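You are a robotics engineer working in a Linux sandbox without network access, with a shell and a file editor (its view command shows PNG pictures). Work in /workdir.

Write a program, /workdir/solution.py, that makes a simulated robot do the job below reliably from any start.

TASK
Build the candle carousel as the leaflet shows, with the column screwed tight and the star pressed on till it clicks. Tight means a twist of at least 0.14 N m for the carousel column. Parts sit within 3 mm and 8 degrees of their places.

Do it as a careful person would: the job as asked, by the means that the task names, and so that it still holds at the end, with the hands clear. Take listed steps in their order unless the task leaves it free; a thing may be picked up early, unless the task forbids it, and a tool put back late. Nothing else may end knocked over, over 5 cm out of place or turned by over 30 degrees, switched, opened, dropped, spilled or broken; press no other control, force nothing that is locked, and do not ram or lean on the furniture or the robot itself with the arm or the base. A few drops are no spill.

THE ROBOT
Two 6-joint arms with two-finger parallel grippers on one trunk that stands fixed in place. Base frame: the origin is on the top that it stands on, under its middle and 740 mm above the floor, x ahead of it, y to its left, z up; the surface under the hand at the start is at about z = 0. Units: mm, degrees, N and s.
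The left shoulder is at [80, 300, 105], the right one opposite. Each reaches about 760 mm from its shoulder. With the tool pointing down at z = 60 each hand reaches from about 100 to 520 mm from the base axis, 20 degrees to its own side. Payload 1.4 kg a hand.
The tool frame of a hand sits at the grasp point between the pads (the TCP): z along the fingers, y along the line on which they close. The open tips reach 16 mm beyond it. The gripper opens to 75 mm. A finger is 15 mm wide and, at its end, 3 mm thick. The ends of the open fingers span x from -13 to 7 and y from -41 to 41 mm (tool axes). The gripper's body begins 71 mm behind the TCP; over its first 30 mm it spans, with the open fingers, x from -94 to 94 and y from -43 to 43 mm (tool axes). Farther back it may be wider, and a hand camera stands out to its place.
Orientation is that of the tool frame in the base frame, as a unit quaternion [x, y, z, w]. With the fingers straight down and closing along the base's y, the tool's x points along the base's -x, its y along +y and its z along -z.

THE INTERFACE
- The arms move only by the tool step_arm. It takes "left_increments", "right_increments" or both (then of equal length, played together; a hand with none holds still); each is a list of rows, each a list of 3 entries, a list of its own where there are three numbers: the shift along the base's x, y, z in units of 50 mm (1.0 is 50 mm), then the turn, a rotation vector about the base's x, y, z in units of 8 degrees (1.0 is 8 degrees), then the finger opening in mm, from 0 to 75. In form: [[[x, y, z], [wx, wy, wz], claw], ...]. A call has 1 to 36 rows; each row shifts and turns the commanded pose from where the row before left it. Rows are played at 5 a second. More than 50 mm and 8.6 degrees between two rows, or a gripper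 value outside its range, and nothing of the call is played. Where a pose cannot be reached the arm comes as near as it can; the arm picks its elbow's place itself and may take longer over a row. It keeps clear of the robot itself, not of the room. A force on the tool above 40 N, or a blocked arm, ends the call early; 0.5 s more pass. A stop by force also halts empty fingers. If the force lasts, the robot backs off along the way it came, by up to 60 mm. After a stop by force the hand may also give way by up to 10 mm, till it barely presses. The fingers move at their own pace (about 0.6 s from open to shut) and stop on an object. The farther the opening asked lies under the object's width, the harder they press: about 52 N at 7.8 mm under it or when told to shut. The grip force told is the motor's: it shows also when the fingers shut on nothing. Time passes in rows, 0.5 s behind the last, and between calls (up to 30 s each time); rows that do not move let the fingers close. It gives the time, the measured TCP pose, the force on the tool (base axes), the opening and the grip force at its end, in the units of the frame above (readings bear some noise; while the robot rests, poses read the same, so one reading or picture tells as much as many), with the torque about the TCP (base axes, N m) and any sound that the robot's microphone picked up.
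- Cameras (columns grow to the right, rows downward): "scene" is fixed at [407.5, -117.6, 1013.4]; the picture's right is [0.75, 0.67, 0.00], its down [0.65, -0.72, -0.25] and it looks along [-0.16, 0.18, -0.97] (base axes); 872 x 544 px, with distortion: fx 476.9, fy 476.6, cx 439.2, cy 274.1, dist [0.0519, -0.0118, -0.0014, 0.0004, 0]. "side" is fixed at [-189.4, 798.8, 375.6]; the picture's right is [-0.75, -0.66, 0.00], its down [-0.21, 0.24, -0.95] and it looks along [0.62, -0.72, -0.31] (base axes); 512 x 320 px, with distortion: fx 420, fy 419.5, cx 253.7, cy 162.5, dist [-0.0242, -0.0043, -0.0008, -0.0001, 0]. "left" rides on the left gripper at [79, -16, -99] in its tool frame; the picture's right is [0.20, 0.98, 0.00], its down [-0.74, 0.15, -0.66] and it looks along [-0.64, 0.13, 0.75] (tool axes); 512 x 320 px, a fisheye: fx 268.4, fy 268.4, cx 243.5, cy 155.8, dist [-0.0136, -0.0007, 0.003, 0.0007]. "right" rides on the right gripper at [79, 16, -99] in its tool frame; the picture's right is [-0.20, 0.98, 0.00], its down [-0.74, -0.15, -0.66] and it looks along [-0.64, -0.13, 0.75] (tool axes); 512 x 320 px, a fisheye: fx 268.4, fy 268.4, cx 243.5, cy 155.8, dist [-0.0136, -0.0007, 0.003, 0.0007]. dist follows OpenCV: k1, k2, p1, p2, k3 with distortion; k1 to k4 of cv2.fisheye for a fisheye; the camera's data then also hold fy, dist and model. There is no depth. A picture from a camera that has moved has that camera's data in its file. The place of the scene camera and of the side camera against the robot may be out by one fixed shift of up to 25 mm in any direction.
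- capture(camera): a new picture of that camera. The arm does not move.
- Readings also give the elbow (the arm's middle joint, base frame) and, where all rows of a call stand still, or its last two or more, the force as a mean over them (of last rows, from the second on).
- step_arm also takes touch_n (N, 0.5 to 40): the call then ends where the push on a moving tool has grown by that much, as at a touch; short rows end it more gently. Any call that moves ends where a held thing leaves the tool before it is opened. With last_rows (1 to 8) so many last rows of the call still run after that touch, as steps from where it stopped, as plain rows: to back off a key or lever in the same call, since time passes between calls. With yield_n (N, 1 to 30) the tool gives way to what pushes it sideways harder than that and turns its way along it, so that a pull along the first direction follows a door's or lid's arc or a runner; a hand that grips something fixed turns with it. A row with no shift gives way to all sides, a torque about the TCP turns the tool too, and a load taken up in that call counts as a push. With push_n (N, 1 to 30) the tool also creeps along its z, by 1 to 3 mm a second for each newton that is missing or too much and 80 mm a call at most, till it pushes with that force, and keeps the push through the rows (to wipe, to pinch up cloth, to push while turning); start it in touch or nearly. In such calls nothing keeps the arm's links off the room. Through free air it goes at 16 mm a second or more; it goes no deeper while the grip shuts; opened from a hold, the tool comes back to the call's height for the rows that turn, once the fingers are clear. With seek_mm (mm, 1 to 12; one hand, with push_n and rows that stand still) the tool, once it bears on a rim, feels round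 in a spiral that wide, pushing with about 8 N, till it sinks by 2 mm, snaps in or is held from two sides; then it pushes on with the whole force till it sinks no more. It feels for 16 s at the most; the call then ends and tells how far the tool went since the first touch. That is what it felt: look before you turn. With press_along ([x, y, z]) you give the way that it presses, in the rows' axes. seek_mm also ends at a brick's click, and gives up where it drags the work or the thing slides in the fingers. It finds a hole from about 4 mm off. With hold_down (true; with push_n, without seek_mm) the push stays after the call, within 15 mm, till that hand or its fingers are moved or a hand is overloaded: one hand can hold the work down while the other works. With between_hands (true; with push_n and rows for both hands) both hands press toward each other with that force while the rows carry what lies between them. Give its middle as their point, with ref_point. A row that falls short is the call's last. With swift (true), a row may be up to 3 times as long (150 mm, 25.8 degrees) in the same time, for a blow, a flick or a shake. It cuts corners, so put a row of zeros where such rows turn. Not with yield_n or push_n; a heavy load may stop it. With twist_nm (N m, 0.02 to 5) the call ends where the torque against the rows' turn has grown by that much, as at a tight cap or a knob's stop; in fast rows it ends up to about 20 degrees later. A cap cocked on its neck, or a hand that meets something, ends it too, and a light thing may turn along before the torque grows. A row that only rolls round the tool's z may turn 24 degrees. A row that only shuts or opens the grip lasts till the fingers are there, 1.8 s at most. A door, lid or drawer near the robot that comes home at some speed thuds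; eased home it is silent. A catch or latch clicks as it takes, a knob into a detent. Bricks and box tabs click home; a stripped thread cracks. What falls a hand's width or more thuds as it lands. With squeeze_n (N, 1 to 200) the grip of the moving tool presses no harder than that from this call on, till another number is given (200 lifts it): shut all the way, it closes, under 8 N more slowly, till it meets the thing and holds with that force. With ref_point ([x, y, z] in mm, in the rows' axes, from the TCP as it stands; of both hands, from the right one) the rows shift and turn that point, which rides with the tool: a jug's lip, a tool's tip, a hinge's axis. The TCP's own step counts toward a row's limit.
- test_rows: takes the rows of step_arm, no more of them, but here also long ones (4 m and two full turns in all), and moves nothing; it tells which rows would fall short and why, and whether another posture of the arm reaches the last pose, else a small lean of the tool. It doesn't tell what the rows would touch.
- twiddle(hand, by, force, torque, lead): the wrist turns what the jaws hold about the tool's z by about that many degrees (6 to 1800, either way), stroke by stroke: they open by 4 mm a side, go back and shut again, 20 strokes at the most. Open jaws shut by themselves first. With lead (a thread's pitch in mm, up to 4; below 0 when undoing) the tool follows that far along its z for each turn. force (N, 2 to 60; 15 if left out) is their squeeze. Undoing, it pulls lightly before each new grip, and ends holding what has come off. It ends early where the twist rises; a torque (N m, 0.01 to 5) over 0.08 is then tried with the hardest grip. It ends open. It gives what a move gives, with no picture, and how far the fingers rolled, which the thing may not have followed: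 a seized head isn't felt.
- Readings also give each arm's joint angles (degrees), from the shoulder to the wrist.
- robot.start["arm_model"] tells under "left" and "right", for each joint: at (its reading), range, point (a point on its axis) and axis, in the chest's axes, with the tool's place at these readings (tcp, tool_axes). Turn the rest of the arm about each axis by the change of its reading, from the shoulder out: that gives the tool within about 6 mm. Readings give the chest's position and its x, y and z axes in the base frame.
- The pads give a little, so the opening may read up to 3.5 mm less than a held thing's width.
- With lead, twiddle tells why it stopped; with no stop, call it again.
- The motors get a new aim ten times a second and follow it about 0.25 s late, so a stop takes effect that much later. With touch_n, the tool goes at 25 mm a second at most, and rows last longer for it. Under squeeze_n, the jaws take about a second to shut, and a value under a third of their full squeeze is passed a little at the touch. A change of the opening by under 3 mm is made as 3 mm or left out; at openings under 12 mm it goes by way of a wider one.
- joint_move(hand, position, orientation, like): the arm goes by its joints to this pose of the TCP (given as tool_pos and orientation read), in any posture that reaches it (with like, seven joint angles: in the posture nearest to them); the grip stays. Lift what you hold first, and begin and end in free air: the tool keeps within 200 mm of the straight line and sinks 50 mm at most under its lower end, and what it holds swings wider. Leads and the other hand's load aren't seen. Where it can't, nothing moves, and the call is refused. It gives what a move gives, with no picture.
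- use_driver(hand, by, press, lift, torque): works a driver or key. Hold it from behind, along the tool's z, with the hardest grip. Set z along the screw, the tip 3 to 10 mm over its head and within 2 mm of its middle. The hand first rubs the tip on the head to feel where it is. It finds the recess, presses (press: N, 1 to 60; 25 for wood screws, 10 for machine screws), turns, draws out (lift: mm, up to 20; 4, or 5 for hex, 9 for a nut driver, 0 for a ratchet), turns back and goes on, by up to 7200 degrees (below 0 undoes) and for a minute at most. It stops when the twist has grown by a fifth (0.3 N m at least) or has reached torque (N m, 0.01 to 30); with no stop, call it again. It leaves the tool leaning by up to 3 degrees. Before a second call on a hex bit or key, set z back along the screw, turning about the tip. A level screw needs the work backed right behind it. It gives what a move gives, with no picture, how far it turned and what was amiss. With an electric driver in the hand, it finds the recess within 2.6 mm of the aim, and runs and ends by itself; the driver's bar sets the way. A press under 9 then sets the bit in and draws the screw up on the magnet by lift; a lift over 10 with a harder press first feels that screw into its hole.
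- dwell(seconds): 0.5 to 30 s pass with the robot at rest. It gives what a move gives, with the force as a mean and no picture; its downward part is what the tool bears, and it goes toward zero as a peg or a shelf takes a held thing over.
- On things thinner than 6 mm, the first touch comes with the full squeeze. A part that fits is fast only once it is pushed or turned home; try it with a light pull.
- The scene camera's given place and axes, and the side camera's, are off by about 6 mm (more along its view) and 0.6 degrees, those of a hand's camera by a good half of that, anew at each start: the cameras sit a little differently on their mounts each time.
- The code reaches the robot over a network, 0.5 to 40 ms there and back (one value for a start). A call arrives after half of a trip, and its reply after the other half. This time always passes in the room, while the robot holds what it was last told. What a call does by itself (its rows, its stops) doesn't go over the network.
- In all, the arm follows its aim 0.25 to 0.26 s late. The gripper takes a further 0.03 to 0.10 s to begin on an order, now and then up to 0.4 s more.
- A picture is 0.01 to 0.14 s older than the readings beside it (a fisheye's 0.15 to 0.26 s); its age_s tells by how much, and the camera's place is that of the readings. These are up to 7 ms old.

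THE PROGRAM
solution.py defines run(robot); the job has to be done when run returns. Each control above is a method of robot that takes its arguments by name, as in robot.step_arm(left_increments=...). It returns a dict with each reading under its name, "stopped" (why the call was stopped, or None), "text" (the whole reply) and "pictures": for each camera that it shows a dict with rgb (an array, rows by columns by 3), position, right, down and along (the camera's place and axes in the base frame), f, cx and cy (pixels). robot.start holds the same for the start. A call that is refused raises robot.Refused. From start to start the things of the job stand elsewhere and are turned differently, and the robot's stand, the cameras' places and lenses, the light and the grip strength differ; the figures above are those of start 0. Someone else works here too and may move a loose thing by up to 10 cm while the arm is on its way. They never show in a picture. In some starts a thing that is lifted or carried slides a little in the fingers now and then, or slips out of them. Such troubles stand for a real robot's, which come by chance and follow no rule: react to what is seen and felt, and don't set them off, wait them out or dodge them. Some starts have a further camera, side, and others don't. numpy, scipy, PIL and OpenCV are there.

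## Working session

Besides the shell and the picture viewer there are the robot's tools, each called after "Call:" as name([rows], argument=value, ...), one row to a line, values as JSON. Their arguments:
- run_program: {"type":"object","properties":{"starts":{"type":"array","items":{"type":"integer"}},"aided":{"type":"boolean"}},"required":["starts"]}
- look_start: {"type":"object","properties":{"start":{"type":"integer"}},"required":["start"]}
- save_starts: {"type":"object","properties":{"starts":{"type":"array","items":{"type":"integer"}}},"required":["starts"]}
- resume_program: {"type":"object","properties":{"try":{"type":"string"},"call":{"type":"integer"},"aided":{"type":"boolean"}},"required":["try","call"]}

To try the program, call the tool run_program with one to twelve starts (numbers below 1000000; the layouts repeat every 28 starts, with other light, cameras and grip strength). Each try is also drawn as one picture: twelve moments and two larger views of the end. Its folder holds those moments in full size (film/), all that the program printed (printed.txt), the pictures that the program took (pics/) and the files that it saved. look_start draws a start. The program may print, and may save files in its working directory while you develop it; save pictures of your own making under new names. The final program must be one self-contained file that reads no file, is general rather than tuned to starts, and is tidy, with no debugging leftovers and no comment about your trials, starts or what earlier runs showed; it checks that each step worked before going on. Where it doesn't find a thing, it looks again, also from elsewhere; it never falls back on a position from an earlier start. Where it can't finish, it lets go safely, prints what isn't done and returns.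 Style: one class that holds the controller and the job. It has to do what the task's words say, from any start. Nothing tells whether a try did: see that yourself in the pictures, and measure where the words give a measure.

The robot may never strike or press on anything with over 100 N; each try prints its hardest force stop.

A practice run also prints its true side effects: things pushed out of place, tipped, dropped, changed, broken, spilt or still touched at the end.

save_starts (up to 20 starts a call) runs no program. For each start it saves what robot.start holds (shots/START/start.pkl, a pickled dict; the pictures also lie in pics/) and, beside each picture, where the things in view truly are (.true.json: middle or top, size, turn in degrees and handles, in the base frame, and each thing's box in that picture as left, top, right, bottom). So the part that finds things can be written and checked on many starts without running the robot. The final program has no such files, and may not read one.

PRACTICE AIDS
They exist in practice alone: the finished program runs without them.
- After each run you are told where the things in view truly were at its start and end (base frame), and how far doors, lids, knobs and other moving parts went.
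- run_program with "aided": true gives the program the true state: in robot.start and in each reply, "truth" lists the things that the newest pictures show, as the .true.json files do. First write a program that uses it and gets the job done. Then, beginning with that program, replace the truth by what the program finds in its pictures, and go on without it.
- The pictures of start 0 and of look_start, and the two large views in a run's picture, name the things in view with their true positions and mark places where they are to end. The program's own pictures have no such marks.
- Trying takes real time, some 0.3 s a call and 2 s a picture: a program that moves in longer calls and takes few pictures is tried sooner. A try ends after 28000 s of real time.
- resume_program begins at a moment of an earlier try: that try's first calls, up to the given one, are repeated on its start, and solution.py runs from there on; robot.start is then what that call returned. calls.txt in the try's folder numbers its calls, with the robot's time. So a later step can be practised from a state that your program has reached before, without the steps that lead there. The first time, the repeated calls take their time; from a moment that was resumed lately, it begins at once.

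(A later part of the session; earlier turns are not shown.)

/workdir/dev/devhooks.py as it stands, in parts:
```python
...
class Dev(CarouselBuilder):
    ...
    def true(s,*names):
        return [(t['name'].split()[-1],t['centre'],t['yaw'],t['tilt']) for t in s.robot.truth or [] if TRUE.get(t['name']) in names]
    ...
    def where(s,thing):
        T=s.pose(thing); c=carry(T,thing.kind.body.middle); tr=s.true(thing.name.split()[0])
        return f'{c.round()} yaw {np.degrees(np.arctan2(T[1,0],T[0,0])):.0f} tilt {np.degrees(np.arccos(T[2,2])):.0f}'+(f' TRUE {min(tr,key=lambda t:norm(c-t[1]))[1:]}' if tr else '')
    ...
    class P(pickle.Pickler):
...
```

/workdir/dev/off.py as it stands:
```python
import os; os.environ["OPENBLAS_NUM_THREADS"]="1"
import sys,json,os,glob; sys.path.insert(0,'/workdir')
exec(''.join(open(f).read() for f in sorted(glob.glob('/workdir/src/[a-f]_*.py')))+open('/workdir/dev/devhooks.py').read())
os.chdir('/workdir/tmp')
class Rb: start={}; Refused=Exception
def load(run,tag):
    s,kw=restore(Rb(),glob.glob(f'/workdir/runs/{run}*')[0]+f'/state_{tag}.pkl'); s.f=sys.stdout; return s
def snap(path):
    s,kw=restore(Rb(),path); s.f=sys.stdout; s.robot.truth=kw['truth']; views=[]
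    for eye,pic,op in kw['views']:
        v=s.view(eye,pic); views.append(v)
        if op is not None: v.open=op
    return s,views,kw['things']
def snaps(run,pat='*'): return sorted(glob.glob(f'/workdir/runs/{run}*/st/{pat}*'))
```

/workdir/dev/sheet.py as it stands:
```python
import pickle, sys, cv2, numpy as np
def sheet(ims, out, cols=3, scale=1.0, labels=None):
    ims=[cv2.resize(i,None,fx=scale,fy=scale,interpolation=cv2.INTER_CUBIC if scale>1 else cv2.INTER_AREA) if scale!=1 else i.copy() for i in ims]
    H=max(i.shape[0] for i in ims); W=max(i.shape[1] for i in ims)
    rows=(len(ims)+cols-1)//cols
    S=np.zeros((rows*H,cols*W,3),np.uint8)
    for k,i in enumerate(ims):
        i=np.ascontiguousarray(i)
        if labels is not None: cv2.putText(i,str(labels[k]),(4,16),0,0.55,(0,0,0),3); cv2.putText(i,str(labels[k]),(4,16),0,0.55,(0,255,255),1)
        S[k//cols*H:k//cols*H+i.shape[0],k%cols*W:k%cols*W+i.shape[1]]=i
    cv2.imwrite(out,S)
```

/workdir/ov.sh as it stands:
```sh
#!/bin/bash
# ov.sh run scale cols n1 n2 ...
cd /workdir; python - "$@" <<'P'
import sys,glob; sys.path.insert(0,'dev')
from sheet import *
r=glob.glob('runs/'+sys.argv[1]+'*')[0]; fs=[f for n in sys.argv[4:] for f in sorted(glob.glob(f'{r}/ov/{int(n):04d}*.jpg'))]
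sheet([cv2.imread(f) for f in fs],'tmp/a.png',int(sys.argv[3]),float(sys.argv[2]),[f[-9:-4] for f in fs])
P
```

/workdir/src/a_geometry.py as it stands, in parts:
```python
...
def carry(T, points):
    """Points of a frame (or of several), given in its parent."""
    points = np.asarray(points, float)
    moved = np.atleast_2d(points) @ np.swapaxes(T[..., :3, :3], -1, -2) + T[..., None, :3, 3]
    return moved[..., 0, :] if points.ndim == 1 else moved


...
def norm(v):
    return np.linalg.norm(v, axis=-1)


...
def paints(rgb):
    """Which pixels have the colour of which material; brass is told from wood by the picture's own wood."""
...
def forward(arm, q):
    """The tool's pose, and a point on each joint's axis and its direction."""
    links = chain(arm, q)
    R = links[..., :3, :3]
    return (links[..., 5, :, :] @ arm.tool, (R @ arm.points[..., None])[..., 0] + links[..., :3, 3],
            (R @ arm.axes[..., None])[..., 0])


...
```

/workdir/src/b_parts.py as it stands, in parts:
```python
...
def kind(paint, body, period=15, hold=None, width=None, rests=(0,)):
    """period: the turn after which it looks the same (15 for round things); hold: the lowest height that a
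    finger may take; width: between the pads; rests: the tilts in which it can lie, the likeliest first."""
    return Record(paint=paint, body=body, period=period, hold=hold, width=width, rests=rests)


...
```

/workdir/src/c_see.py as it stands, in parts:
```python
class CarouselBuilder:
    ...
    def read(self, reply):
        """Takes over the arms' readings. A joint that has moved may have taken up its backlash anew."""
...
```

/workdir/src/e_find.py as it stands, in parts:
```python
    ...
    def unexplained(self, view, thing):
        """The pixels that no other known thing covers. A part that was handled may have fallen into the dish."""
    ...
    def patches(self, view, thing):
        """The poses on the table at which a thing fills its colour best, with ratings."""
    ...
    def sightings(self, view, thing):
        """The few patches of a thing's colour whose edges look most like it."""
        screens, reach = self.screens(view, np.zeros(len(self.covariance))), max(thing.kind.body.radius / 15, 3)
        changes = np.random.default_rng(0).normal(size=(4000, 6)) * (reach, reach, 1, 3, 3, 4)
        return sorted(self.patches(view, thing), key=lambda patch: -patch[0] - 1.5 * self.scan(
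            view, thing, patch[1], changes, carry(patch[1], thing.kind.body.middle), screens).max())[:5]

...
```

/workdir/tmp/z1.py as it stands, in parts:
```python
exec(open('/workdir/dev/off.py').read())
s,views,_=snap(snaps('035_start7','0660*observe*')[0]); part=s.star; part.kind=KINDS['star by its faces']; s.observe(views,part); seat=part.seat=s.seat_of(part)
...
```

```bash
cd /workdir && grep -A22 "DROP column" runs/036_start20/log.txt | cut -c1-170; echo; grep -A22 "DROP collar" runs/036_start19/log.txt | cut -c1-170; echo;  grep -A28 "DROP column" runs/036_start16/log.txt | cut -c1-170; ls runs/036_start20/ov | awk '$0>"0110" && $0<"0125"' | tr '\n' ' '; ls runs/036_start19/ov | awk '$0>"0660" && $0<"0675"' | tr '\n' ' '; ls runs/036_start16/ov | awk '$0>"0094" && $0<"0135"' | tr '\n' ' '
```

```text
 110    63    DROP column [335. 132.  46.] seat [ 5.  6. 20.]
 111    63    !! RuntimeError('the right hand was held up: the held thing left the tool') 
 111    63  > back_off
 112    63  > mount column
 112    63   > find column
 118    64    look mat:0.89/268 sur 1
 118    66    hunt column left False [0.23 0.23 0.29 0.39 0.47] [336. 132.  97.] yaw 0 tilt 0 TRUE ([328.0, 123.0, 115.0], -78.0, 0)
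 123    66    look mat:0.85/346 sur 0
 123    69    hunt column right False [0.5 0.5 0.5 0.5 0.5] [336. 132.  97.] yaw 0 tilt 0 TRUE ([328.0, 123.0, 115.0], -78.0, 0)
 123    69    > overview
 135    70    hunt column scene False [] [336. 132.  97.] yaw 0 tilt 0 TRUE ([328.0, 123.0, 115.0], -78.0, 0)
 138    70    look mat:0.90/321 sur 1
 138    72    hunt column left False [0.57 0.26 0.43 0.21 0.28] [336. 132.  97.] yaw 0 tilt 0 TRUE ([328.0, 123.0, 115.0], -78.0, 0)
 143    72    look mat:0.86/188 sur 3
 143    74    hunt column right False [0.06 0.13 0.3  0.3  0.29] [336. 132.  97.] yaw 0 tilt 0 TRUE ([328.0, 123.0, 115.0], -78.0, 0)
 148    74    look mat:0.89/259 sur 2
 148    77    hunt column left False [0.51 0.23 0.35 0.32 0.27] [336. 132.  97.] yaw 0 tilt 0 TRUE ([328.0, 123.0, 115.0], -78.0, 0)
 151    77    look mat:0.91/341 sur 3
 151    80    hunt column left False [0.19 0.19 0.18 0.22 0.17] [336. 132.  97.] yaw 0 tilt 0 TRUE ([328.0, 123.0, 115.0], -78.0, 0)
 154    83    look mat:0.90/334 sur 5
 154    85    hunt column left False [0.05 0.08 0.06 0.18 0.16] [336. 132.  97.] yaw 0 tilt 0 TRUE ([328.0, 123.0, 115.0], -78.0, 0)
 159    86    look mat:0.83/400 candle:0.15/38 sur 7
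 159    89    hunt column right False [0.16 0.19 0.17 0.19 0.15] [336. 132.  97.] yaw 0 tilt 0 TRUE ([328.0, 123.0, 115.0], -78.0, 0)

 661   180    DROP collar [339. 187. 194.] seat [ 1. -0. 52.]
 664   180    look column:0.45/162 collar:0.06/75 sur 1 AMISS collar
 664   180    offset [ 1.3  0.6 53.8] rot [-0.1  0.5  0. ] F [1.4 0.8 2. ] [('collar', [349.0, 184.0, 153.0], 54.0, 0)]
 664   181    recover collar True [0.35 0.17 0.17 0.13] 38 moved [ 5.7  1.2 11.5] [-0.4 -1.   0.5]
 664   181   > lower left hand
 664   181    !! RuntimeError('the collar has slipped from the left hand') 
 664   181  > back_off
 665   181  > mount collar
 665   181   > find collar
 671   181    look mat:0.90/236 rack:0.29/7 candle:0.28/8 sur 5
 671   182    hunt collar left False [0.] [345. 185.  19.] yaw 0 tilt 0 TRUE ([349.0, 184.0, 153.0], 54.0, 0)
 676   182    look mat:0.87/267 sur 1
 676   182    hunt collar right False [] [345. 185.  19.] yaw 0 tilt 0 TRUE ([349.0, 184.0, 153.0], 54.0, 0)
 676   182    > overview
 690   183    hunt collar scene False [] [345. 185.  19.] yaw 0 tilt 0 TRUE ([349.0, 184.0, 153.0], 54.0, 0)
 693   184    look mat:0.89/294 bell 2:0.35/14 sur 1
 693   184    hunt collar left False [] [345. 185.  19.] yaw 0 tilt 0 TRUE ([349.0, 184.0, 153.0], 54.0, 0)
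 696   185    look mat:0.91/216 column:0.39/222 sur 4
 696   185    hunt collar left False [] [345. 185.  19.] yaw 0 tilt 0 TRUE ([349.0, 184.0, 153.0], 54.0, 0)
 699   186    look mat:0.87/343 sur 2
 699   186    hunt collar left False [0.] [345. 185.  19.] yaw 0 tilt 0 TRUE ([349.0, 184.0, 153.0], 54.0, 0)
 702   186    look mat:0.91/243 candle 3:0.24/6 sur 4
 702   187    hunt collar left False [] [345. 185.  19.] yaw 0 tilt 0 TRUE ([349.0, 184.0, 153.0], 54.0, 0)

  94   127    DROP column [344. 105.  43.] seat [ 4.  3. 16.]
  95   127    !! RuntimeError('the right hand was held up: the held thing left the tool') 
  95   127  > back_off
  96   127  > mount column
  96   127   > find column
 102   128    look mat:0.88/325 sur 1
 102   130    hunt column left False [0.54 0.54 0.46 0.45 0.37] [347. 109.  97.] yaw 0 tilt 0 TRUE ([310.0, -30.0, 22.0], -41.0, 97)
 107   131    look mat:0.85/317 sur 1
 107   133    hunt column right False [0.12 0.2  0.19 0.12 0.19] [347. 109.  97.] yaw 0 tilt 0 TRUE ([310.0, -30.0, 22.0], -41.0, 97)
 107   133    > overview
 119   144    hunt column scene True [0.5  0.49 0.51 0.51 0.2 ] [317. -31.  97.] yaw 0 tilt 0 TRUE ([310.0, -30.0, 22.0], -41.0, 97)
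 122   145    look mat:0.82/286 sur 2
 122   147    hunt column right False [0.23 0.16 0.23 0.16 0.13] [317. -31.  97.] yaw 0 tilt 0 TRUE ([310.0, -30.0, 22.0], -41.0, 97)
 127   148    look mat:0.88/306 sur 2
 127   150    hunt column left False [0.19 0.16 0.23 0.18 0.11] [317. -31.  97.] yaw 0 tilt 0 TRUE ([310.0, -30.0, 22.0], -41.0, 97)
 132   158    look mat:0.83/283 sur 1
 132   160    hunt column right False [0.37 0.38 0.35 0.19 0.31] [317. -31.  97.] yaw 0 tilt 0 TRUE ([310.0, -30.0, 22.0], -41.0, 97)
 137   160    look mat:0.87/313 sur 0
 137   163    hunt column left False [0.21 0.3  0.23 0.22 0.25] [317. -31.  97.] yaw 0 tilt 0 TRUE ([310.0, -30.0, 22.0], -41.0, 97)
 142   163    look mat:0.84/284 sur 1
 142   166    hunt column right False [0.19 0.39 0.36 0.26 0.19] [317. -31.  97.] yaw 0 tilt 0 TRUE ([310.0, -30.0, 22.0], -41.0, 97)
 147   166    look mat:0.90/356 sur 2
 147   168    hunt column left False [0.43 0.4  0.35 0.46 0.43] [317. -31.  97.] yaw 0 tilt 0 TRUE ([310.0, -30.0, 22.0], -41.0, 97)
 150   168    look mat:0.89/473 sur 1
 150   170    hunt column left False [0.31 0.21 0.28 0.28 0.29] [317. -31.  97.] yaw 0 tilt 0 TRUE ([310.0, -30.0, 22.0], -41.0, 97)
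 155   171    look mat:0.78/277 sur 1
 155   174    hunt column right False [0.11 0.13 0.13 0.11 0.13] [316. -31.  97.] yaw 0 tilt 0 TRUE ([310.0, -30.0, 22.0], -41.0, 97)
 160   174    look mat:0.82/230 sur 2
 160   176    hunt column left False [0.44 0.44 0.67 0.71 0.43] [316. -31.  97.] yaw 0 tilt 0 TRUE ([310.0, -30.0, 22.0], -41.0, 97)
0118l.jpg 0123r.jpg 0663l.jpg 0664r.jpg 0671l.jpg 0102l.jpg 0107r.jpg 0119s.jpg 0122r.jpg 0127l.jpg 0132r.jpg 
```

```bash
cd /workdir && ./ov.sh 036_start16 0.5 3 102 107 119 122 127 132
```

```text
(no output)
```

View /workdir/tmp/a.png

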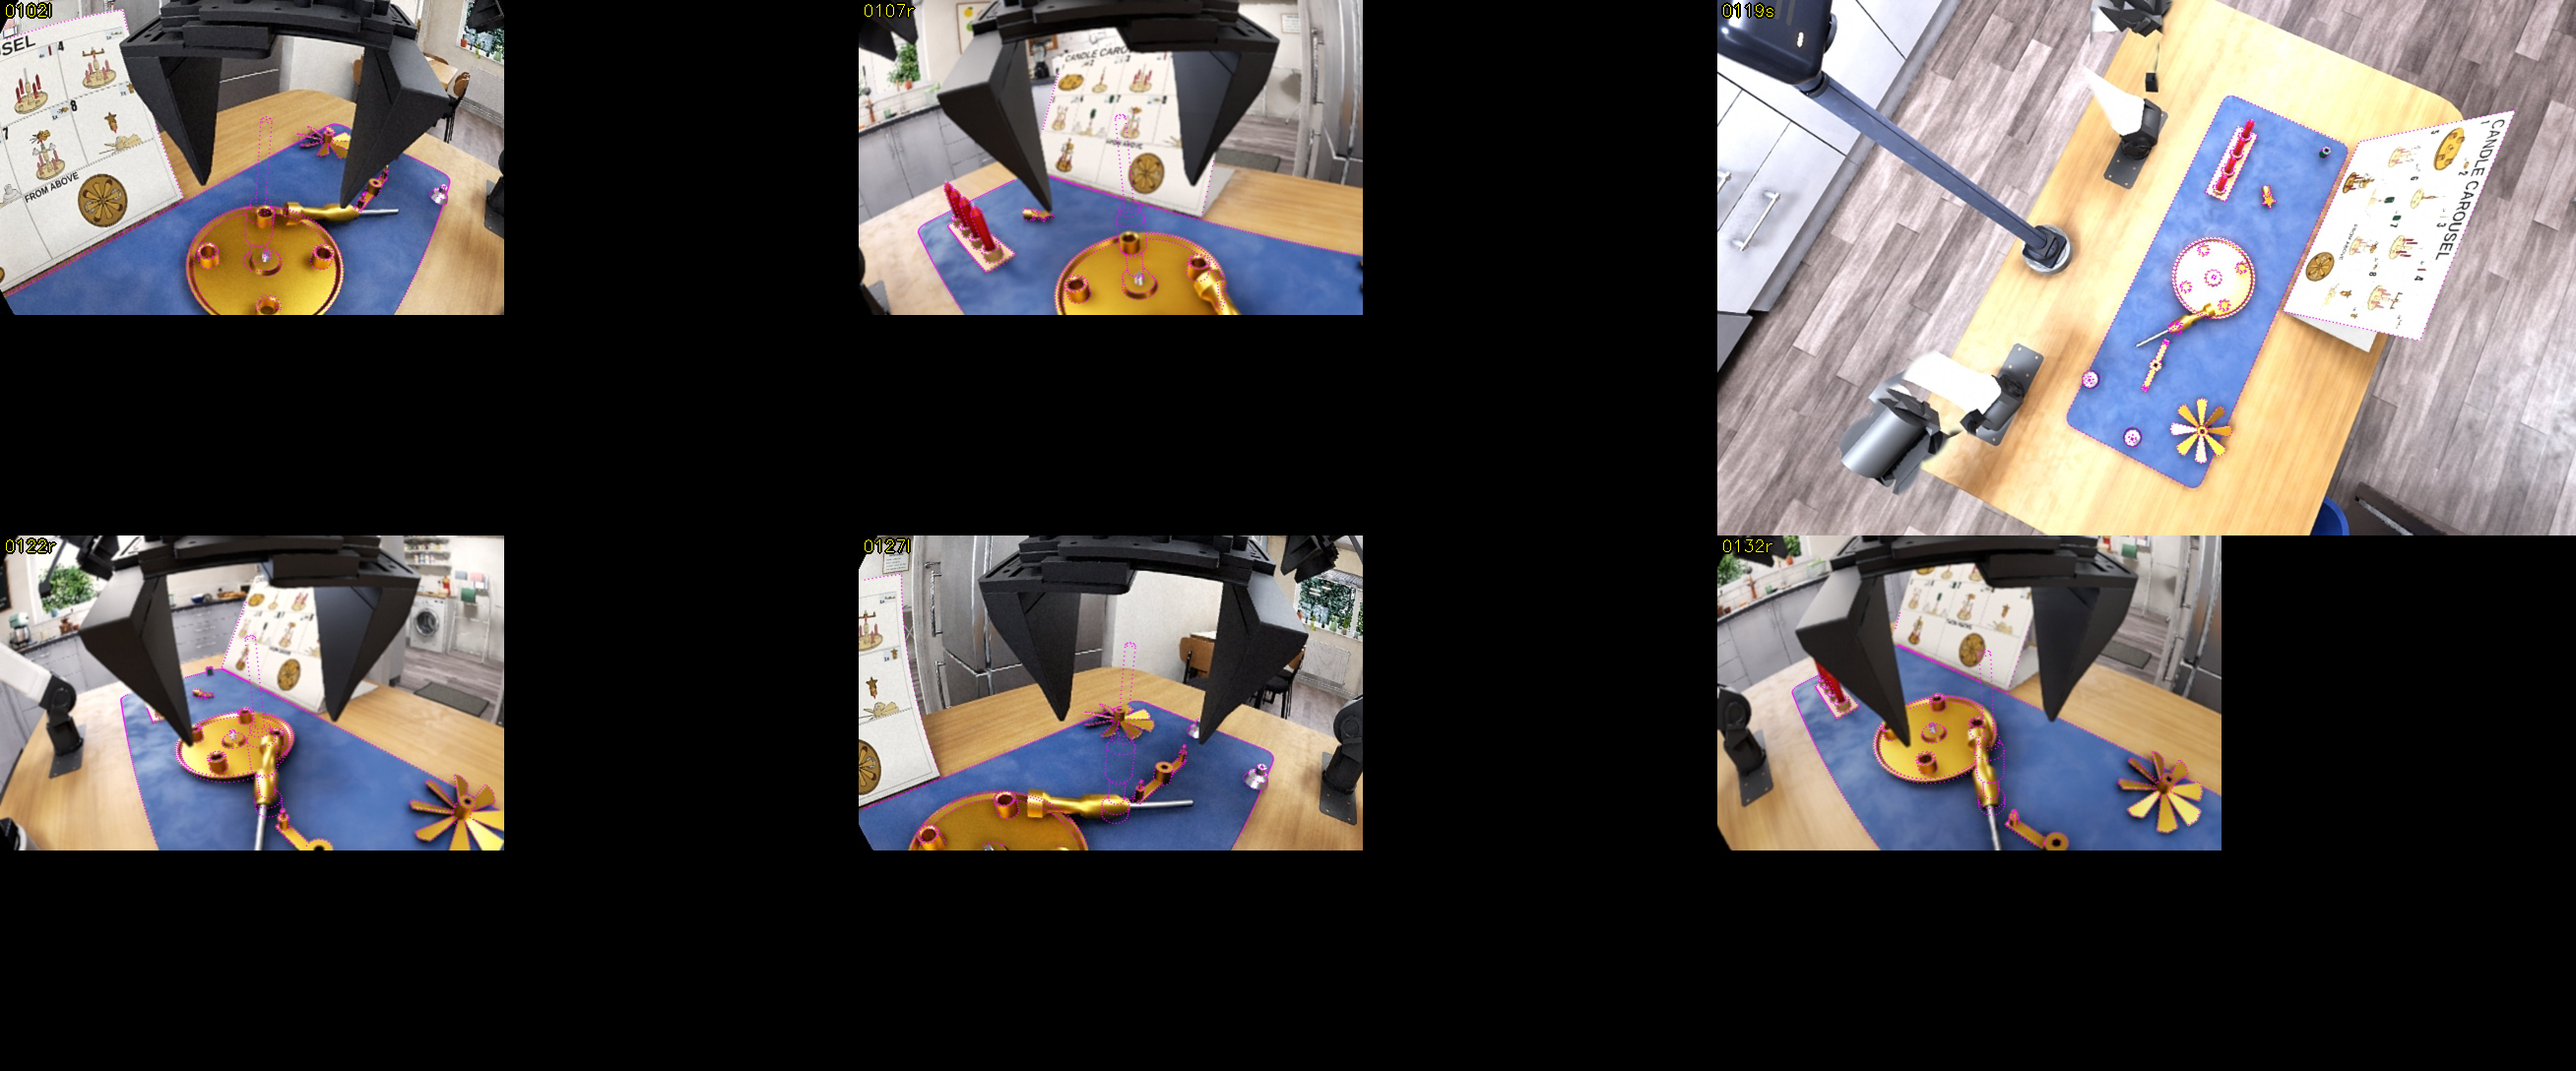

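```bash
cd /workdir && cat > tmp/z3.py <<'E'
exec(open('/workdir/dev/off.py').read())
run,pat=sys.argv[1:3]
for p in snaps(run,pat):
    s,views,(th,)=snap(p); v=views[0]; print(p.split('/')[-1],s.true(th.name.split()[0]))
    pa=s.patches(v,th)
    f=lambda r,T: f"{r:.2f} {carry(T,th.kind.body.middle).round()} ax {T[:3,2].round(2)}"
    for r,T in sorted(pa,key=lambda x:-x[0])[:6]: print('  patch',f(r,T))
    for r,T in s.sightings(v,th): print('  sight',f(r,T))
    free=s.unexplained(v,th); cv2.imwrite('/workdir/tmp/a.png',np.hstack([v.picture['rgb'][::-1,::-1,::-1],np.uint8(255*np.where(free,paints(v.picture['rgb'])[th.kind.paint],.4))[::-1,::-1,None].repeat(3,2)]))
E
python tmp/z3.py 036_start16 0127*hunt
```

```text
0127_0_hunt_column.pkl [('column', [310.0, -30.0, 22.0], -41.0, 97)]
  patch 0.64 [ 132. -341.   13.] ax [-0.71 -0.71 -0.02]
  patch 0.61 [ 132. -356.   13.] ax [-0.71 -0.71 -0.02]
  patch 0.60 [ 190. -323.   13.] ax [ 0.5  -0.87 -0.02]
  patch 0.60 [ 190. -338.   13.] ax [ 0.5  -0.87 -0.02]
  patch 0.58 [ 143. -377.   13.] ax [-0.87 -0.5  -0.02]
  patch 0.57 [ 183. -363.   13.] ax [-0.5   0.87 -0.02]
  sight 0.64 [ 132. -341.   13.] ax [-0.71 -0.71 -0.02]
  sight 0.61 [ 132. -356.   13.] ax [-0.71 -0.71 -0.02]
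  sight 0.54 [ 205. -374.   13.] ax [ 0.   -1.   -0.02]
  sight 0.60 [ 190. -323.   13.] ax [ 0.5  -0.87 -0.02]
  sight 0.56 [ 183. -352.   13.] ax [ 0.5  -0.87 -0.02]
```

View /workdir/tmp/a.png

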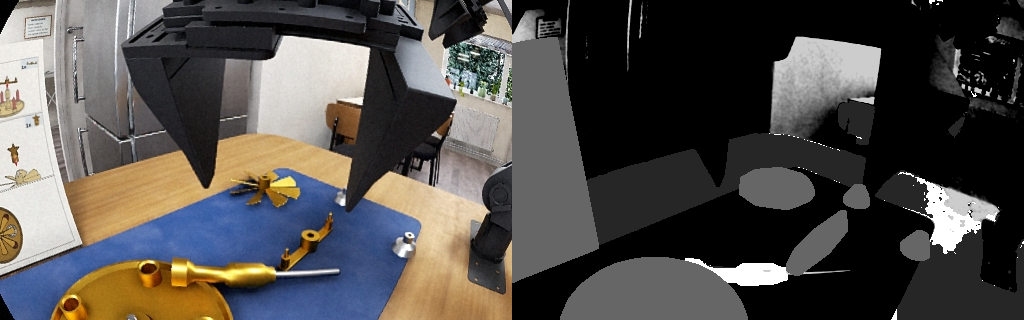

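```bash
cd /workdir && grep -A32 "DROP collar" runs/036_start18/log.txt | cut -c1-170; echo; grep -A42 "DROP bell" runs/036_start17/log.txt | cut -c1-170;  ls runs/036_start18/ov | awk '$0>"0677" && $0<"0700"' | tr '\n' ' '; ls runs/036_start17/ov | awk '$0>"0545" && $0<"0625"' | tr '\n' ' '
```

```text
 677   227    DROP collar [438.  99. 137.] seat [57. 70. -6.]
 678   227    !! RuntimeError('the left hand was held up: the held thing left the tool') 
 678   227  > back_off
 679   227  > mount collar
 679   227   > find collar
 683   228    look mat:0.83/286 sur 3
 683   229    hunt collar left True [0.66 0.66 0.66 0.38 0.27] [441. 101.  19.] yaw -0 tilt 0 TRUE ([436.0, 99.0, 19.0], -93.0, 0)
 683   251   plan collar left tilt 37 stop (array([380., 200.,   8.]), array([0., 0., 1.]))
 683   251   > pick left hand collar
 687   252    recover collar True [0.59 0.58 0.59 0.59] 85 moved [ 0.3 -0.  -0. ] [-0.   0.   0.1]
 687   252    look collar:0.57/84 sur 2
 689   253    look collar:0.55/92 sur 2
 692   253    trim [-0.4 -1.3 -3.5 -0.   0.2 -0. ] -> [ 0.1 -0.5 -0.9 -0.2  0.  -0. ] 2
 693   253    look collar:0.59/99 sur 2
 694   253    grip collar gap 21.0 pad in part [-441.5 -100.     3. ]
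 694   253    !! RuntimeError('the left hand has missed the collar') 
 694   253  > back_off
 695   253  > mount collar
 695   253   > find collar
 699   253    look mat:0.83/306 sur 2
 699   255    hunt collar left True [0.62 0.62 0.62 0.44 0.23] [441. 101.  19.] yaw -0 tilt 0 TRUE ([436.0, 98.0, 19.0], -96.0, 0)
 699   278   plan collar left tilt 44 stop (array([446., -99.,   8.]), array([0., 0., 1.]))
 699   278   > pick left hand collar
 703   278    recover collar True [0.64 0.64 0.64 0.64] 81 moved [-0.1 -1.7 -0. ] [-0.1 -0.  -1.4]
 703   279    look collar:0.63/82 sur 1
 705   279    look collar:0.61/88 sur 1
 707   279    trim [ 0.8 -2.  -2.5 -0.1  0.1  0. ] -> [-0.6 -0.1 -0.7  0.3  0.1 -0. ] 1
 708   279    look collar:0.59/99 sur 2
 709   279    grip collar gap 20.8 pad in part [-440.3 -102.4    3.3]
 709   279    !! RuntimeError('the left hand has missed the collar') 
 709   279  > back_off
 710   279  > mount collar
 710   279   > find collar

 545   151    DROP bell 2 [333.  43. 149.] seat [-1.  0. 17.]
 548   152    recover yoke True [0.52 0.44 0.52 0.42] 377 moved [ 0.3  0.9 -0.3] [ 0.   3.  -0.2]
 548   153    look yoke:0.53/376 bell 2:0.13/198 sur 4 AMISS bell 2
 548   153    offset [-3.7  0.6 19.1] rot [-1.7 -2.1 -0. ] F [-2.3 -2.8 -0.9] [('bell', [343.0, 49.0, 150.0], 118.0, 44), ('bell', [341.0, -50.0, 141.0], -168.0, 0)]
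 548   154    recover bell 2 False [0.21 0.23 0.18 0.14] 222 moved [0. 0. 0.] [0. 0. 0.]
 548   154    !! RuntimeError('the bell 2 is not where it was') 
 548   154  > back_off
 549   154  > mount bell 2
 549   154   > find bell 2
 555   154    look bell 2:0.25/107 sur 3 AMISS bell 2
 555   155    recover bell 2 True [0.3  0.3  0.32 0.24] 106 moved [-3.2  0.5  5.2] [ 4.1 -3.2  1.6]
 555   155   plan bell 2 left tilt 42 stop None
 555   155   > pick left hand bell 2
 560   156    recover bell 2 True [0.35 0.35 0.34 0.28] 148 moved [ 0.8 -0.   0.8] [-1.  -2.1 -0.9]
 560   156    look bell 2:0.35/150 dish:0.38/90 candle 2:0.25/10 sur 11 AMISS bell 2
 560   156    recover bell 2 True [0.37 0.34 0.35 0.37] 147 moved [ 0.  -0.1  0.3] [-0.  0.  0.]
 562   157    look bell 2:0.33/160 sur 7 AMISS bell 2
 562   157    recover bell 2 True [0.41 0.41 0.41 0.36] 156 moved [-0.8  0.2  0.7] [ 1.  -6.6  0.3]
 564   157    trim [ 0.6 -0.5 -3.3  0.1  0.1 -0.1] -> [-0.2 -0.3  0.7 -0.1 -0.2 -0.1] 1
 565   158    look bell 2:0.18/176 sur 3 AMISS bell 2
 565   158    recover bell 2 True [0.34 0.34 0.27 0.24] 180 moved [ 1.9 -0.3 -1.2] [-2.   2.9 -0.7]
 571   158    trim [-2.2  0.6  1.1 -0.5 -1.9 -0.5] -> [-0.2  0.3 -0.1 -0.4 -0.6  0. ] 6
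 572   158    look bell 2:0.31/176 sur 2 AMISS bell 2
 572   159    recover bell 2 True [0.32 0.31 0.34 0.32] 169 moved [0.5 0.1 0.4] [-0.2  0.3  0.1]
 573   159    grip bell 2 gap 0.0 pad in part [-34.7  36.7   0.9]
 573   159    !! RuntimeError('the left hand has missed the bell 2') 
 573   159  > back_off
 574   159  > mount bell 2
 574   159   > find bell 2
 578   159    look bell 2:0.10/105 sur 1 AMISS bell 2
 578   160    recover bell 2 False [0.09 0.08 0.18 0.1 ] 103 moved [0. 0. 0.] [0. 0. 0.]
 578   160    > find yoke
 583   160     look yoke:0.56/135 candle 3:0.04/16 bell 2:0.04/98 sur 6
 586   161    look bell 2:0.19/106 candle:0.24/26 candle 2:0.14/6 sur 2 AMISS bell 2
 586   161    recover bell 2 False [0.19 0.19 0.2  0.19] 110 moved [0. 0. 0.] [0. 0. 0.]
 586   163    hunt bell 2 right False [0.39 0.01 0.24 0.24 0.2 ] [334.  44. 150.] yaw 136 tilt 9 TRUE ([341.0, -51.0, 141.0], -167.0, 0)
 586   163    > overview
 599   167    hunt bell 2 scene True [0.59 0.63 0.43 0.54 0.42] [412.  53.  20.] yaw -130 tilt 117 TRUE ([424.0, 60.0, 20.0], 31.0, 122)
 602   168    look mat:0.88/310 candle 3:0.29/66 bell:0.14/6 sur 5
 602   170    hunt bell 2 left False [0.24 0.26 0.39 0.25 0.27] [412.  53.  20.] yaw -130 tilt 117 TRUE ([424.0, 60.0, 20.0], 31.0, 122)
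 605   171    look mat:0.88/286 candle 3:0.23/68 sur 4
 605   173    hunt bell 2 left False [0.16 0.54 0.52 0.25 0.47] [412.  53.  20.] yaw -130 tilt 117 TRUE ([424.0, 60.0, 20.0], 31.0, 122)
 608   176    look mat:0.89/300 candle 3:0.26/68 column:0.18/10 sur 1
0683l.jpg 0687l.jpg 0689l.jpg 0693l.jpg 0699l.jpg 0547l.jpg 0548r.jpg 0555l.jpg 0560l.jpg 0562l.jpg 0565l.jpg 0572l.jpg 0578l.jpg 0583r.jpg 0586r.jpg 0599s.jpg 0602l.jpg 0605l.jpg 0608l.jpg 0611l.jpg 0614l.jpg 0619r.jpg 0624l.jpg 
```

```bash
cd /workdir && cat > dev/m.py <<'E'
import sys,cv2,numpy as np,glob
# m.py cols run:n ...
cols=int(sys.argv[1]); ims=[]; run=None
for a in sys.argv[2:]:
    if ':' in a: run,a=a.split(':')
    p=glob.glob(f'/workdir/runs/{run}/ov/{int(a):04d}*')[0]; im=cv2.resize(cv2.imread(p),(512,320),interpolation=cv2.INTER_AREA)
    cv2.putText(im,run[-7:]+' '+p[-9:-4],(2,14),0,.5,(0,255,255),1); ims.append(im)
ims+=[ims[0]*0]*(-len(ims)%cols)
cv2.imwrite('/workdir/tmp/a.png',np.vstack([np.hstack(ims[i:i+cols]) for i in range(0,len(ims),cols)]))
E
python dev/m.py 3 036_start18:683 693 036_start17:555 565 608 619
```

```text
(no output)
```

View /workdir/tmp/a.png

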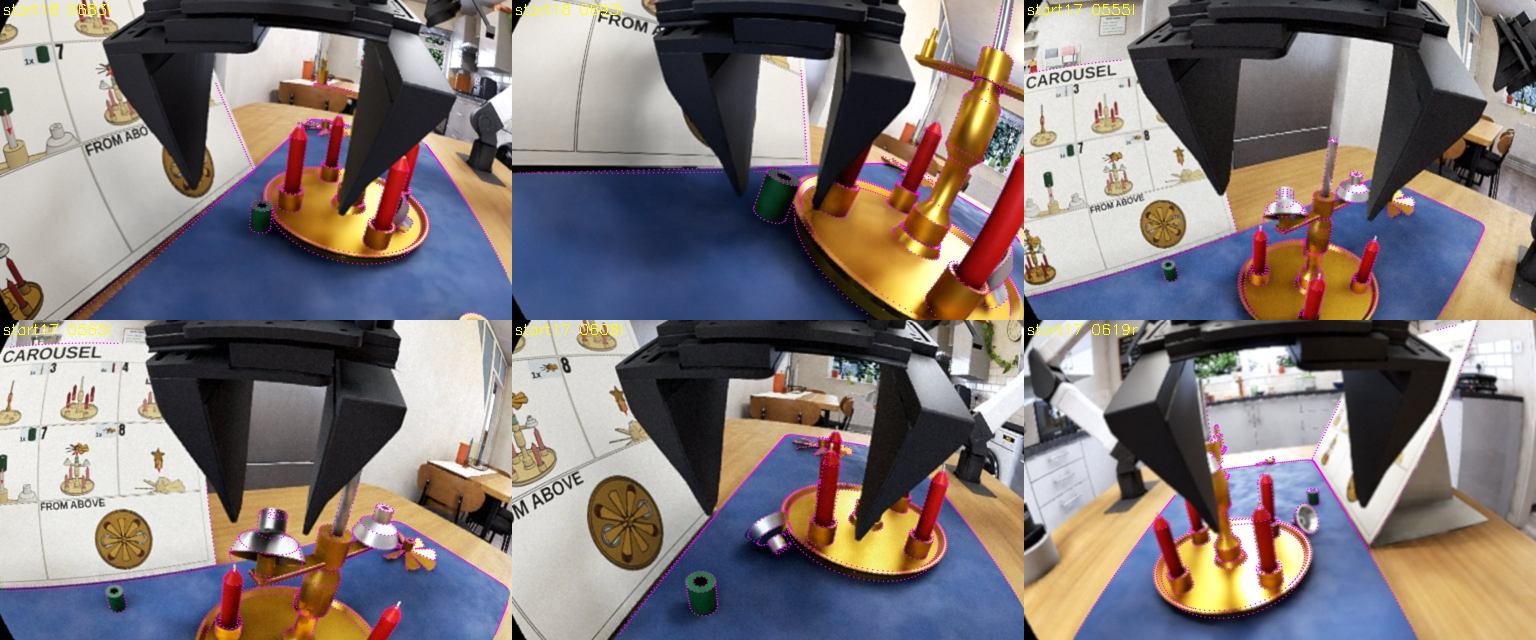

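```bash
cd /workdir && grep -B9 "!!.*left the tool" runs/032_start0/log.txt | head -11 | cut -c1-140; grep -B5 "left the tool\|has slipped" runs/023_start32/log.txt | cut -c1-140|head -20; echo; grep -B8 -A6 "held up: None" runs/036_start19/log.txt | cut -c1-150; awk '$1>=247 && $1<=254' runs/036_start19/moves.txt | cut -c1-150; echo; grep -A70 "DROP candle 3" runs/036_start15/log.txt | grep -v "trim\|look" | cut -c1-150; grep -A4 "DROP star" runs/036_start18/log.txt | cut -c1-150
```

```text
 376   147    look yoke:0.81/321 sur 1
 378   147    look yoke:0.81/338 sur 3
 380   147    trim [-0.  -1.3 -4.5  0.2  0.  -0. ] -> [ 0.3 -0.3 -0.   0.1  0.   0.3] 1
 381   148    look yoke:0.74/319 sur 3
 382   148    grip yoke gap 20.8 pad in part [ 0.5 -0.5 13.4]
 382   148   > lift left hand
 384   148    look yoke:0.80/322 sur 3
 384   148   > come_over left hand
 385   148      reply ['stopped in row 6 (left hand): the held thing left the tool']
 385   148    !! RuntimeError('the left hand was held up: stopped in row 6 (left hand): the held thing left the tool; the commanded pose is 
--
 560   149    look collar:0.22/94 sur 3 AMISS collar
 560   149    recover collar True [0.37 0.37 0.39] 104 moved [-2.1  1.2 -0.1] [0.1 0.1 0.6]
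 563   149    trim [-2.   1.7  0.9  0.   0.1  0.4] -> [-0.5 -0.5  0.4 -0.2 -0.1 -0.1] 3
 564   150    look collar:0.37/102 column:0.36/13 sur 1 AMISS collar
 564   150    recover collar True [0.37 0.37 0.38] 102 moved [ 0.1 -0.2 -0.1] [0.1 0.  0.2]
 565   150      reply ['stopped in row 1 (left hand): the held thing left the tool']

 219    93    trim [-0.3 -0.5 -1.7 -0.4  0.2  0. ] -> [ 0.4  0.1  0.5 -0.1 -0.1 -0. ] 1
 226    94    recover dish True [0.69 0.69 0.69 0.69] 1170 moved [-0.   0.1  0. ] [-0. -0. -0.]
 226    95    look dish:0.69/1171 column:0.56/547 sur 2
 226    95    offset [ 0.1 -0.1 -3.2] rot [ 0.1 -0.1  0. ] F  [('column', [349.0, 183.0, 112.0], 14.0, 0)]
 229    95    trim [ 0.9 -1.8  0.7 -0.4 -0.3 -0. ] -> [ 0.7  0.1 -0.7 -0.2  0.3 -0. ] 3
 251    96    recover dish True [0.65 0.65 0.65 0.66] 1083 moved [-0.2  0.4  0. ] [-0.   0.  -0.1]
 251    97    look dish:0.65/1083 column:0.54/520 sur 1
 251    97    offset [ 0.  -0.  -3.5] rot [ 0.  -0.1  0. ] F  [('column', [349.0, 184.0, 111.0], -80.0, 0)]
 253    97    !! RuntimeError('the right hand was held up: None') 
 253    97  > back_off
 253    97  > mount column
 253    97   > find column
 259    97    look column:0.66/261 sur 3
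 259    98   plan column right tilt 50 stop None
 259    98   > pick right hand column
249 r 25 want [-22.69  11.68 -21.54  22.58 -98.96 -95.64] miss [ 0.01 -0.22  0.3  -0.33 -0.04 -0.27] b [ 0.02  0.23 -0.43  0.06  0.06  0.21] f [0.42 0
253 r 2 want [   1.29    0.   -116.03    0.      6.39    0.  ] miss [  0.03 -11.84  95.23 -12.81   0.11   0.21] b [ 0.03  0.02 -0.24 -0.1   0.03 -0.01

 365   114    DROP candle 3 [329.  84. 106.] seat [56. 64. 89.]
 366   114    !! RuntimeError('the left hand was held up: the held thing left the tool') 
 366   114  > back_off
 367   114  > mount candle 3
 367   114   > find candle 3
 370   116    hunt candle 3 left False [0.45 0.43 0.39 0.36 0.43] [329.  84.  46.] yaw 0 tilt 0 TRUE ([318.0, 96.0, 54.0], -146.0, 0)
 375   118    hunt candle 3 right True [0.54 0.43 0.51 0.44 0.54] [328.  88.  54.] yaw -3 tilt 0 TRUE ([318.0, 96.0, 54.0], -146.0, 0)
 375   119   plan candle 3 right tilt 42 stop None
 375   119   > pick right hand candle 3
 379   120    recover candle 3 True [0.79 0.77 0.77 0.79] 87 moved [ 3.9  1.5 -0.1] [-0.  -0.1 -9.8]
 391   121    grip candle 3 gap 13.9 pad in part [-0.9 -0.6 53.4]
 391   121   > come_over right hand
 399   122   > enter right hand
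 401   123    recover candle 3 True [0.4  0.47 0.41 0.58] 137 moved [0.8 0.4 0.4] [ 0.4  0.4 -0.6]
 401   123    offset [-0.7 -1.1 28.8] rot [-0.6  1.4  0. ] F [ 0.2  0.1 -0.3] 
 411   124    offset [ 0.1  0.7 24.3] rot [ 0.7  1.  -0. ] F [-0.4  0.2 -1. ] 
 417   124    offset [ 1.2  3.3 15.9] rot [ 0.6  1.6 -0. ] F [0.2 0.8 8.5] 
 417   125    recover dish True [0.43 0.41 0.42 0.43] 1287 moved [-0.9  0.1 -0.1] [-0.1  0.   0.1]
 417   125   > lower right hand
 420   126   offset [-0.7 -0.3 29.4] rot [-0.3  0.6  0. ] F [1.9 2.7 1.8] 
 420   126   > enter right hand
 422   127    recover candle 3 True [0.3  0.37 0.54 0.59] 133 moved [-0.  0. -0.] [-0.2  0.7 -0.4]
 422   127    offset [-0.8 -0.3 29.4] rot [-0.5  1.4  0. ] F [1.9 2.7 1.8] 
 427   128    offset [-1.4  1.3 25.3] rot [ 0.   1.2 -0. ] F [-2.2 -4.7 -2.2] 
 430   129    offset [ 0.3  0.9 25.8] rot [ 0.3  0.8 -0. ] F [-1.3 -1.9 -1.7] 
 436   130    offset [ 1.5  3.6 17.3] rot [ 0.1  1.4 -0. ] F [ 0.6  2.2 10.2] 
 436   130   > lower right hand
 439   130   offset [-1.3  0.2 28.4] rot [-0.1  0.   0. ] F [1.8 4.7 1.8] 
 439   130   > enter right hand
 441   131    recover candle 3 True [0.36 0.34 0.36 0.58] 128 moved [-0. -0. -0.] [-0.6  1.3 -0.5]
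 441   131    offset [-1.4  0.3 28.4] rot [-0.7  1.4  0. ] F [1.8 4.7 1.8] 
 444   131    offset [-1.2  0.4 24.5] rot [ 0.  1. -0.] F [-0.5 -0.1 -1. ] 
 450   132    offset [-1.6  1.3 17.4] rot [-0.4  1.8  0. ] F [-0.2  0.5  8. ] 
 450   132   > lower right hand
 453   133   offset [-2.8 -3.4 25. ] rot [-0.6  0.2  0. ] F [-0.5 -2.7 -1.9] 
 453   133   > enter right hand
 455   133    recover candle 3 True [0.39 0.36 0.34 0.47] 134 moved [ 2.   0.9 -0. ] [-0.7  1.  -0.6]
 455   134    offset [-0.4 -2.3 25. ] rot [-1.2  1.   0. ] F [-0.5 -2.7 -1.9] 
 922   364    DROP star [ 226. -201.   26.] seat [  -9.  281. -168.]
 923   364    !! RuntimeError('the left hand was held up: the held thing left the tool') 
 923   364  > back_off
 923   364  > mount star
 923   364   > come_over left hand
```

```bash
cd /workdir && sed -n '/^def chain/,$p' src/a_*.py; cat > tmp/z4.py <<'E'
exec(open('/workdir/dev/off.py').read())
s,views,th=snap(snaps('036_start19','0251*observe')[0]); h=s.right; print(h.q,h.arm.limits,h.errors)
for q3 in range(-10,60,5):
    q=h.q.copy(); q[2]=q3; _,P,_=forward(h.arm,q); print(q3,round(norm(P[3]-P[1]),1),end='; ')
E
python tmp/z4.py; cat dev/hbench.py
```

```text
def chain(arm, q):
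    """How far each of the six links has moved from its place at zero angles."""
    q = np.asarray(q, float)[..., None, None] * RAD
    R = np.eye(3) + np.sin(q) * arm.skews + (1 - np.cos(q)) * arm.skews @ arm.skews
    links = frame(arm.points - (R @ arm.points[..., None])[..., 0], R)
    for i in range(1, 6):
        links[..., i, :, :] = links[..., i - 1, :, :] @ links[..., i, :, :]
    return links


def forward(arm, q):
    """The tool's pose, and a point on each joint's axis and its direction."""
    links = chain(arm, q)
    R = links[..., :3, :3]
    return (links[..., 5, :, :] @ arm.tool, (R @ arm.points[..., None])[..., 0] + links[..., :3, 3],
            (R @ arm.axes[..., None])[..., 0])


def inverse(arm, T):
    """The joint angles of tool poses, elbow up; the elbow's is out of range where they are too far."""
    P, A = arm.points, arm.axes

    def turned(joint, angles, v):
        return (rot(angles[..., None] * A[joint]) @ v[..., None])[..., 0]

    centre = P[5] + A[5] * ((P[4] - P[5]) @ A[5])
    motion = T @ inv(arm.tool)
    wrist = carry(motion, centre) - P[0]
    q0 = angle(A[0], np.array([1.0, 0, 0]), wrist)
    roll = turned(0, -q0, motion[..., :3, :3] @ A[5])
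    q4 = np.arccos(np.clip(roll @ A[5], -1, 1)) / RAD
    pitch = angle(A[1], turned(4, q4, A[5]), roll)
    span = turned(0, -q0, wrist) + P[0] - P[1] - turned(1, pitch, centre - P[3])
    upper, lower = P[2] - P[1], P[3] - P[2]
    cosine = (norm(span) ** 2 - upper @ upper - lower @ lower) / (2 * norm(upper) * norm(lower))
    q2 = np.arccos(np.clip(cosine, -1, 1)) / RAD - angle(A[1], upper, lower)
    q1 = angle(A[1], upper + turned(2, q2, lower), span)
    across = turned(4, -q4, turned(1, -pitch, turned(0, -q0, motion[..., :3, :3] @ A[4])))
    return np.stack([q0, q1, np.where(cosine < 0.95, q2, -90), wrap(pitch - q1 - q2), q4,
                     angle(A[5], A[4], across)], -1)


def jacobian(arm, q, point):
    """How a point riding with the tool shifts and turns for one degree of each joint."""
    _, points, axes = forward(arm, q)
    return np.vstack([np.cross(axes, point - points).T * RAD, axes.T])


def loads(arm, q):
    """Roughly the torques (N m) that the arm's weight puts on its joints."""
    tool, points, axes = forward(arm, q)
    masses = ((1, 1.3, points[..., 1:3, :].mean(-2)), (2, 1.0, points[..., 2:4, :].mean(-2)),
              (3, 0.5, points[..., 4, :]), (5, 0.9, carry(tool, (-40, 0, -110))))
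    return sum((np.arange(6) <= link) * np.sum(np.cross(UP, at[..., None, :] - points) * axes, -1) * mass / 102
               for link, mass, at in masses)


def arm_from(model, chest):
    """An arm's geometry at zero angles, in the base frame."""
    real = [0, 1, 3, 4, 5, 6]
    u, _, v = np.linalg.svd(np.transpose(model["tool_axes"]))
    axes = unit(np.array(model["axis"])[real])
    arm = Record(points=np.array(model["point"])[real] + chest, axes=axes,
                 skews=np.array([skew(a) for a in axes]), tool=frame(np.add(model["tcp"], chest), u @ v))
    tool, points, axes = forward(arm, -np.array(model["at"])[real])
    return Record(points=points, axes=axes, skews=np.array([skew(a) for a in axes]), tool=tool,
                  limits=np.minimum(np.array(model["range"], float)[real].T, (180, 180, 154, 180, 180, 180)))

[ 46.8   49.67  47.51  53.62  35.29 -56.4 ] [[-148.  -88.    2.  -88.    2. -118.]
 [ 173.  118.  154.   88.  178.  118.]] [[ 0.75  0.02  0.19 -0.65  0.25  0.12]
 [ 0.    0.05  0.11  0.2   0.1   0.  ]
 [-0.03  0.01 -0.   -0.01  0.04 -0.01]]
-10 505.2; -5 509.4; 0 512.6; 5 514.8; 10 516.0; 15 516.3; 20 515.5; 25 513.8; 30 511.1; 35 507.4; 40 502.8; 45 497.2; 50 490.7; 55 483.2; exec(open('/workdir/dev/bench.py').read().split("if __name__")[0])
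def hone(path):
    t0=time.time(); s,(v,),(th,)=snap(path); s.f=open('/dev/null','w'); v.n=0
    if v.eye.name=='scene': return None
    st=int(path.split('start')[1].split('/')[0]); T=s.robot.truth or truth_of(st); s.robot.truth=T
    k=th.name.split()[0]; out=[]
    dish=[t for t in T if TRUE.get(t['name'])=='dish']
    last=carry(s.pose(th),th.kind.body.middle); before=(th.parent,th.local,s.covariance.copy())
    for rating,P in s.sightings(v,th):
        s.lay(th,P,40); reach=max(th.kind.body.radius/15,3)
        fit=s.regain([v],th,(reach,reach,*s.leeway(th),5),th.kind.body.middle)
        Q=s.locate(th,fit.change)[0]; c=carry(Q,th.kind.body.middle); tilt=np.degrees(np.arccos(Q[2,2]))
        tr=[t for t in T if TRUE.get(t['name'])==k]
        ok=any(norm(c[:2]-t['centre'][:2])<(60 if k=='leaflet' else 30) and abs(tilt-t['tilt'])<30 for t in tr)
        out.append(f"{'*' if ok else ''}{rating:.2f}+{fit.scores[th.name]:.2f}/{int(fit.counts[th.name])}{'L' if abs(np.degrees(np.arccos(P[2,2]))-th.kind.rests[0])>5 else ''}{'e' if norm(c-last)<20 else ''}")
    return f"{path.split('/')[3][4:]} {os.path.basename(path)[:-4].replace('hunt_','')} "+' '.join(out)
if __name__=='__main__':
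    from multiprocessing import Pool
    cv2.setNumThreads(1)
    with Pool(2) as p:
        for r in p.imap(hone,[c for c in snaps('0','*hunt_*') if all(a in c for a in sys.argv[1:])]):
            if r: print(r,flush=True)
```

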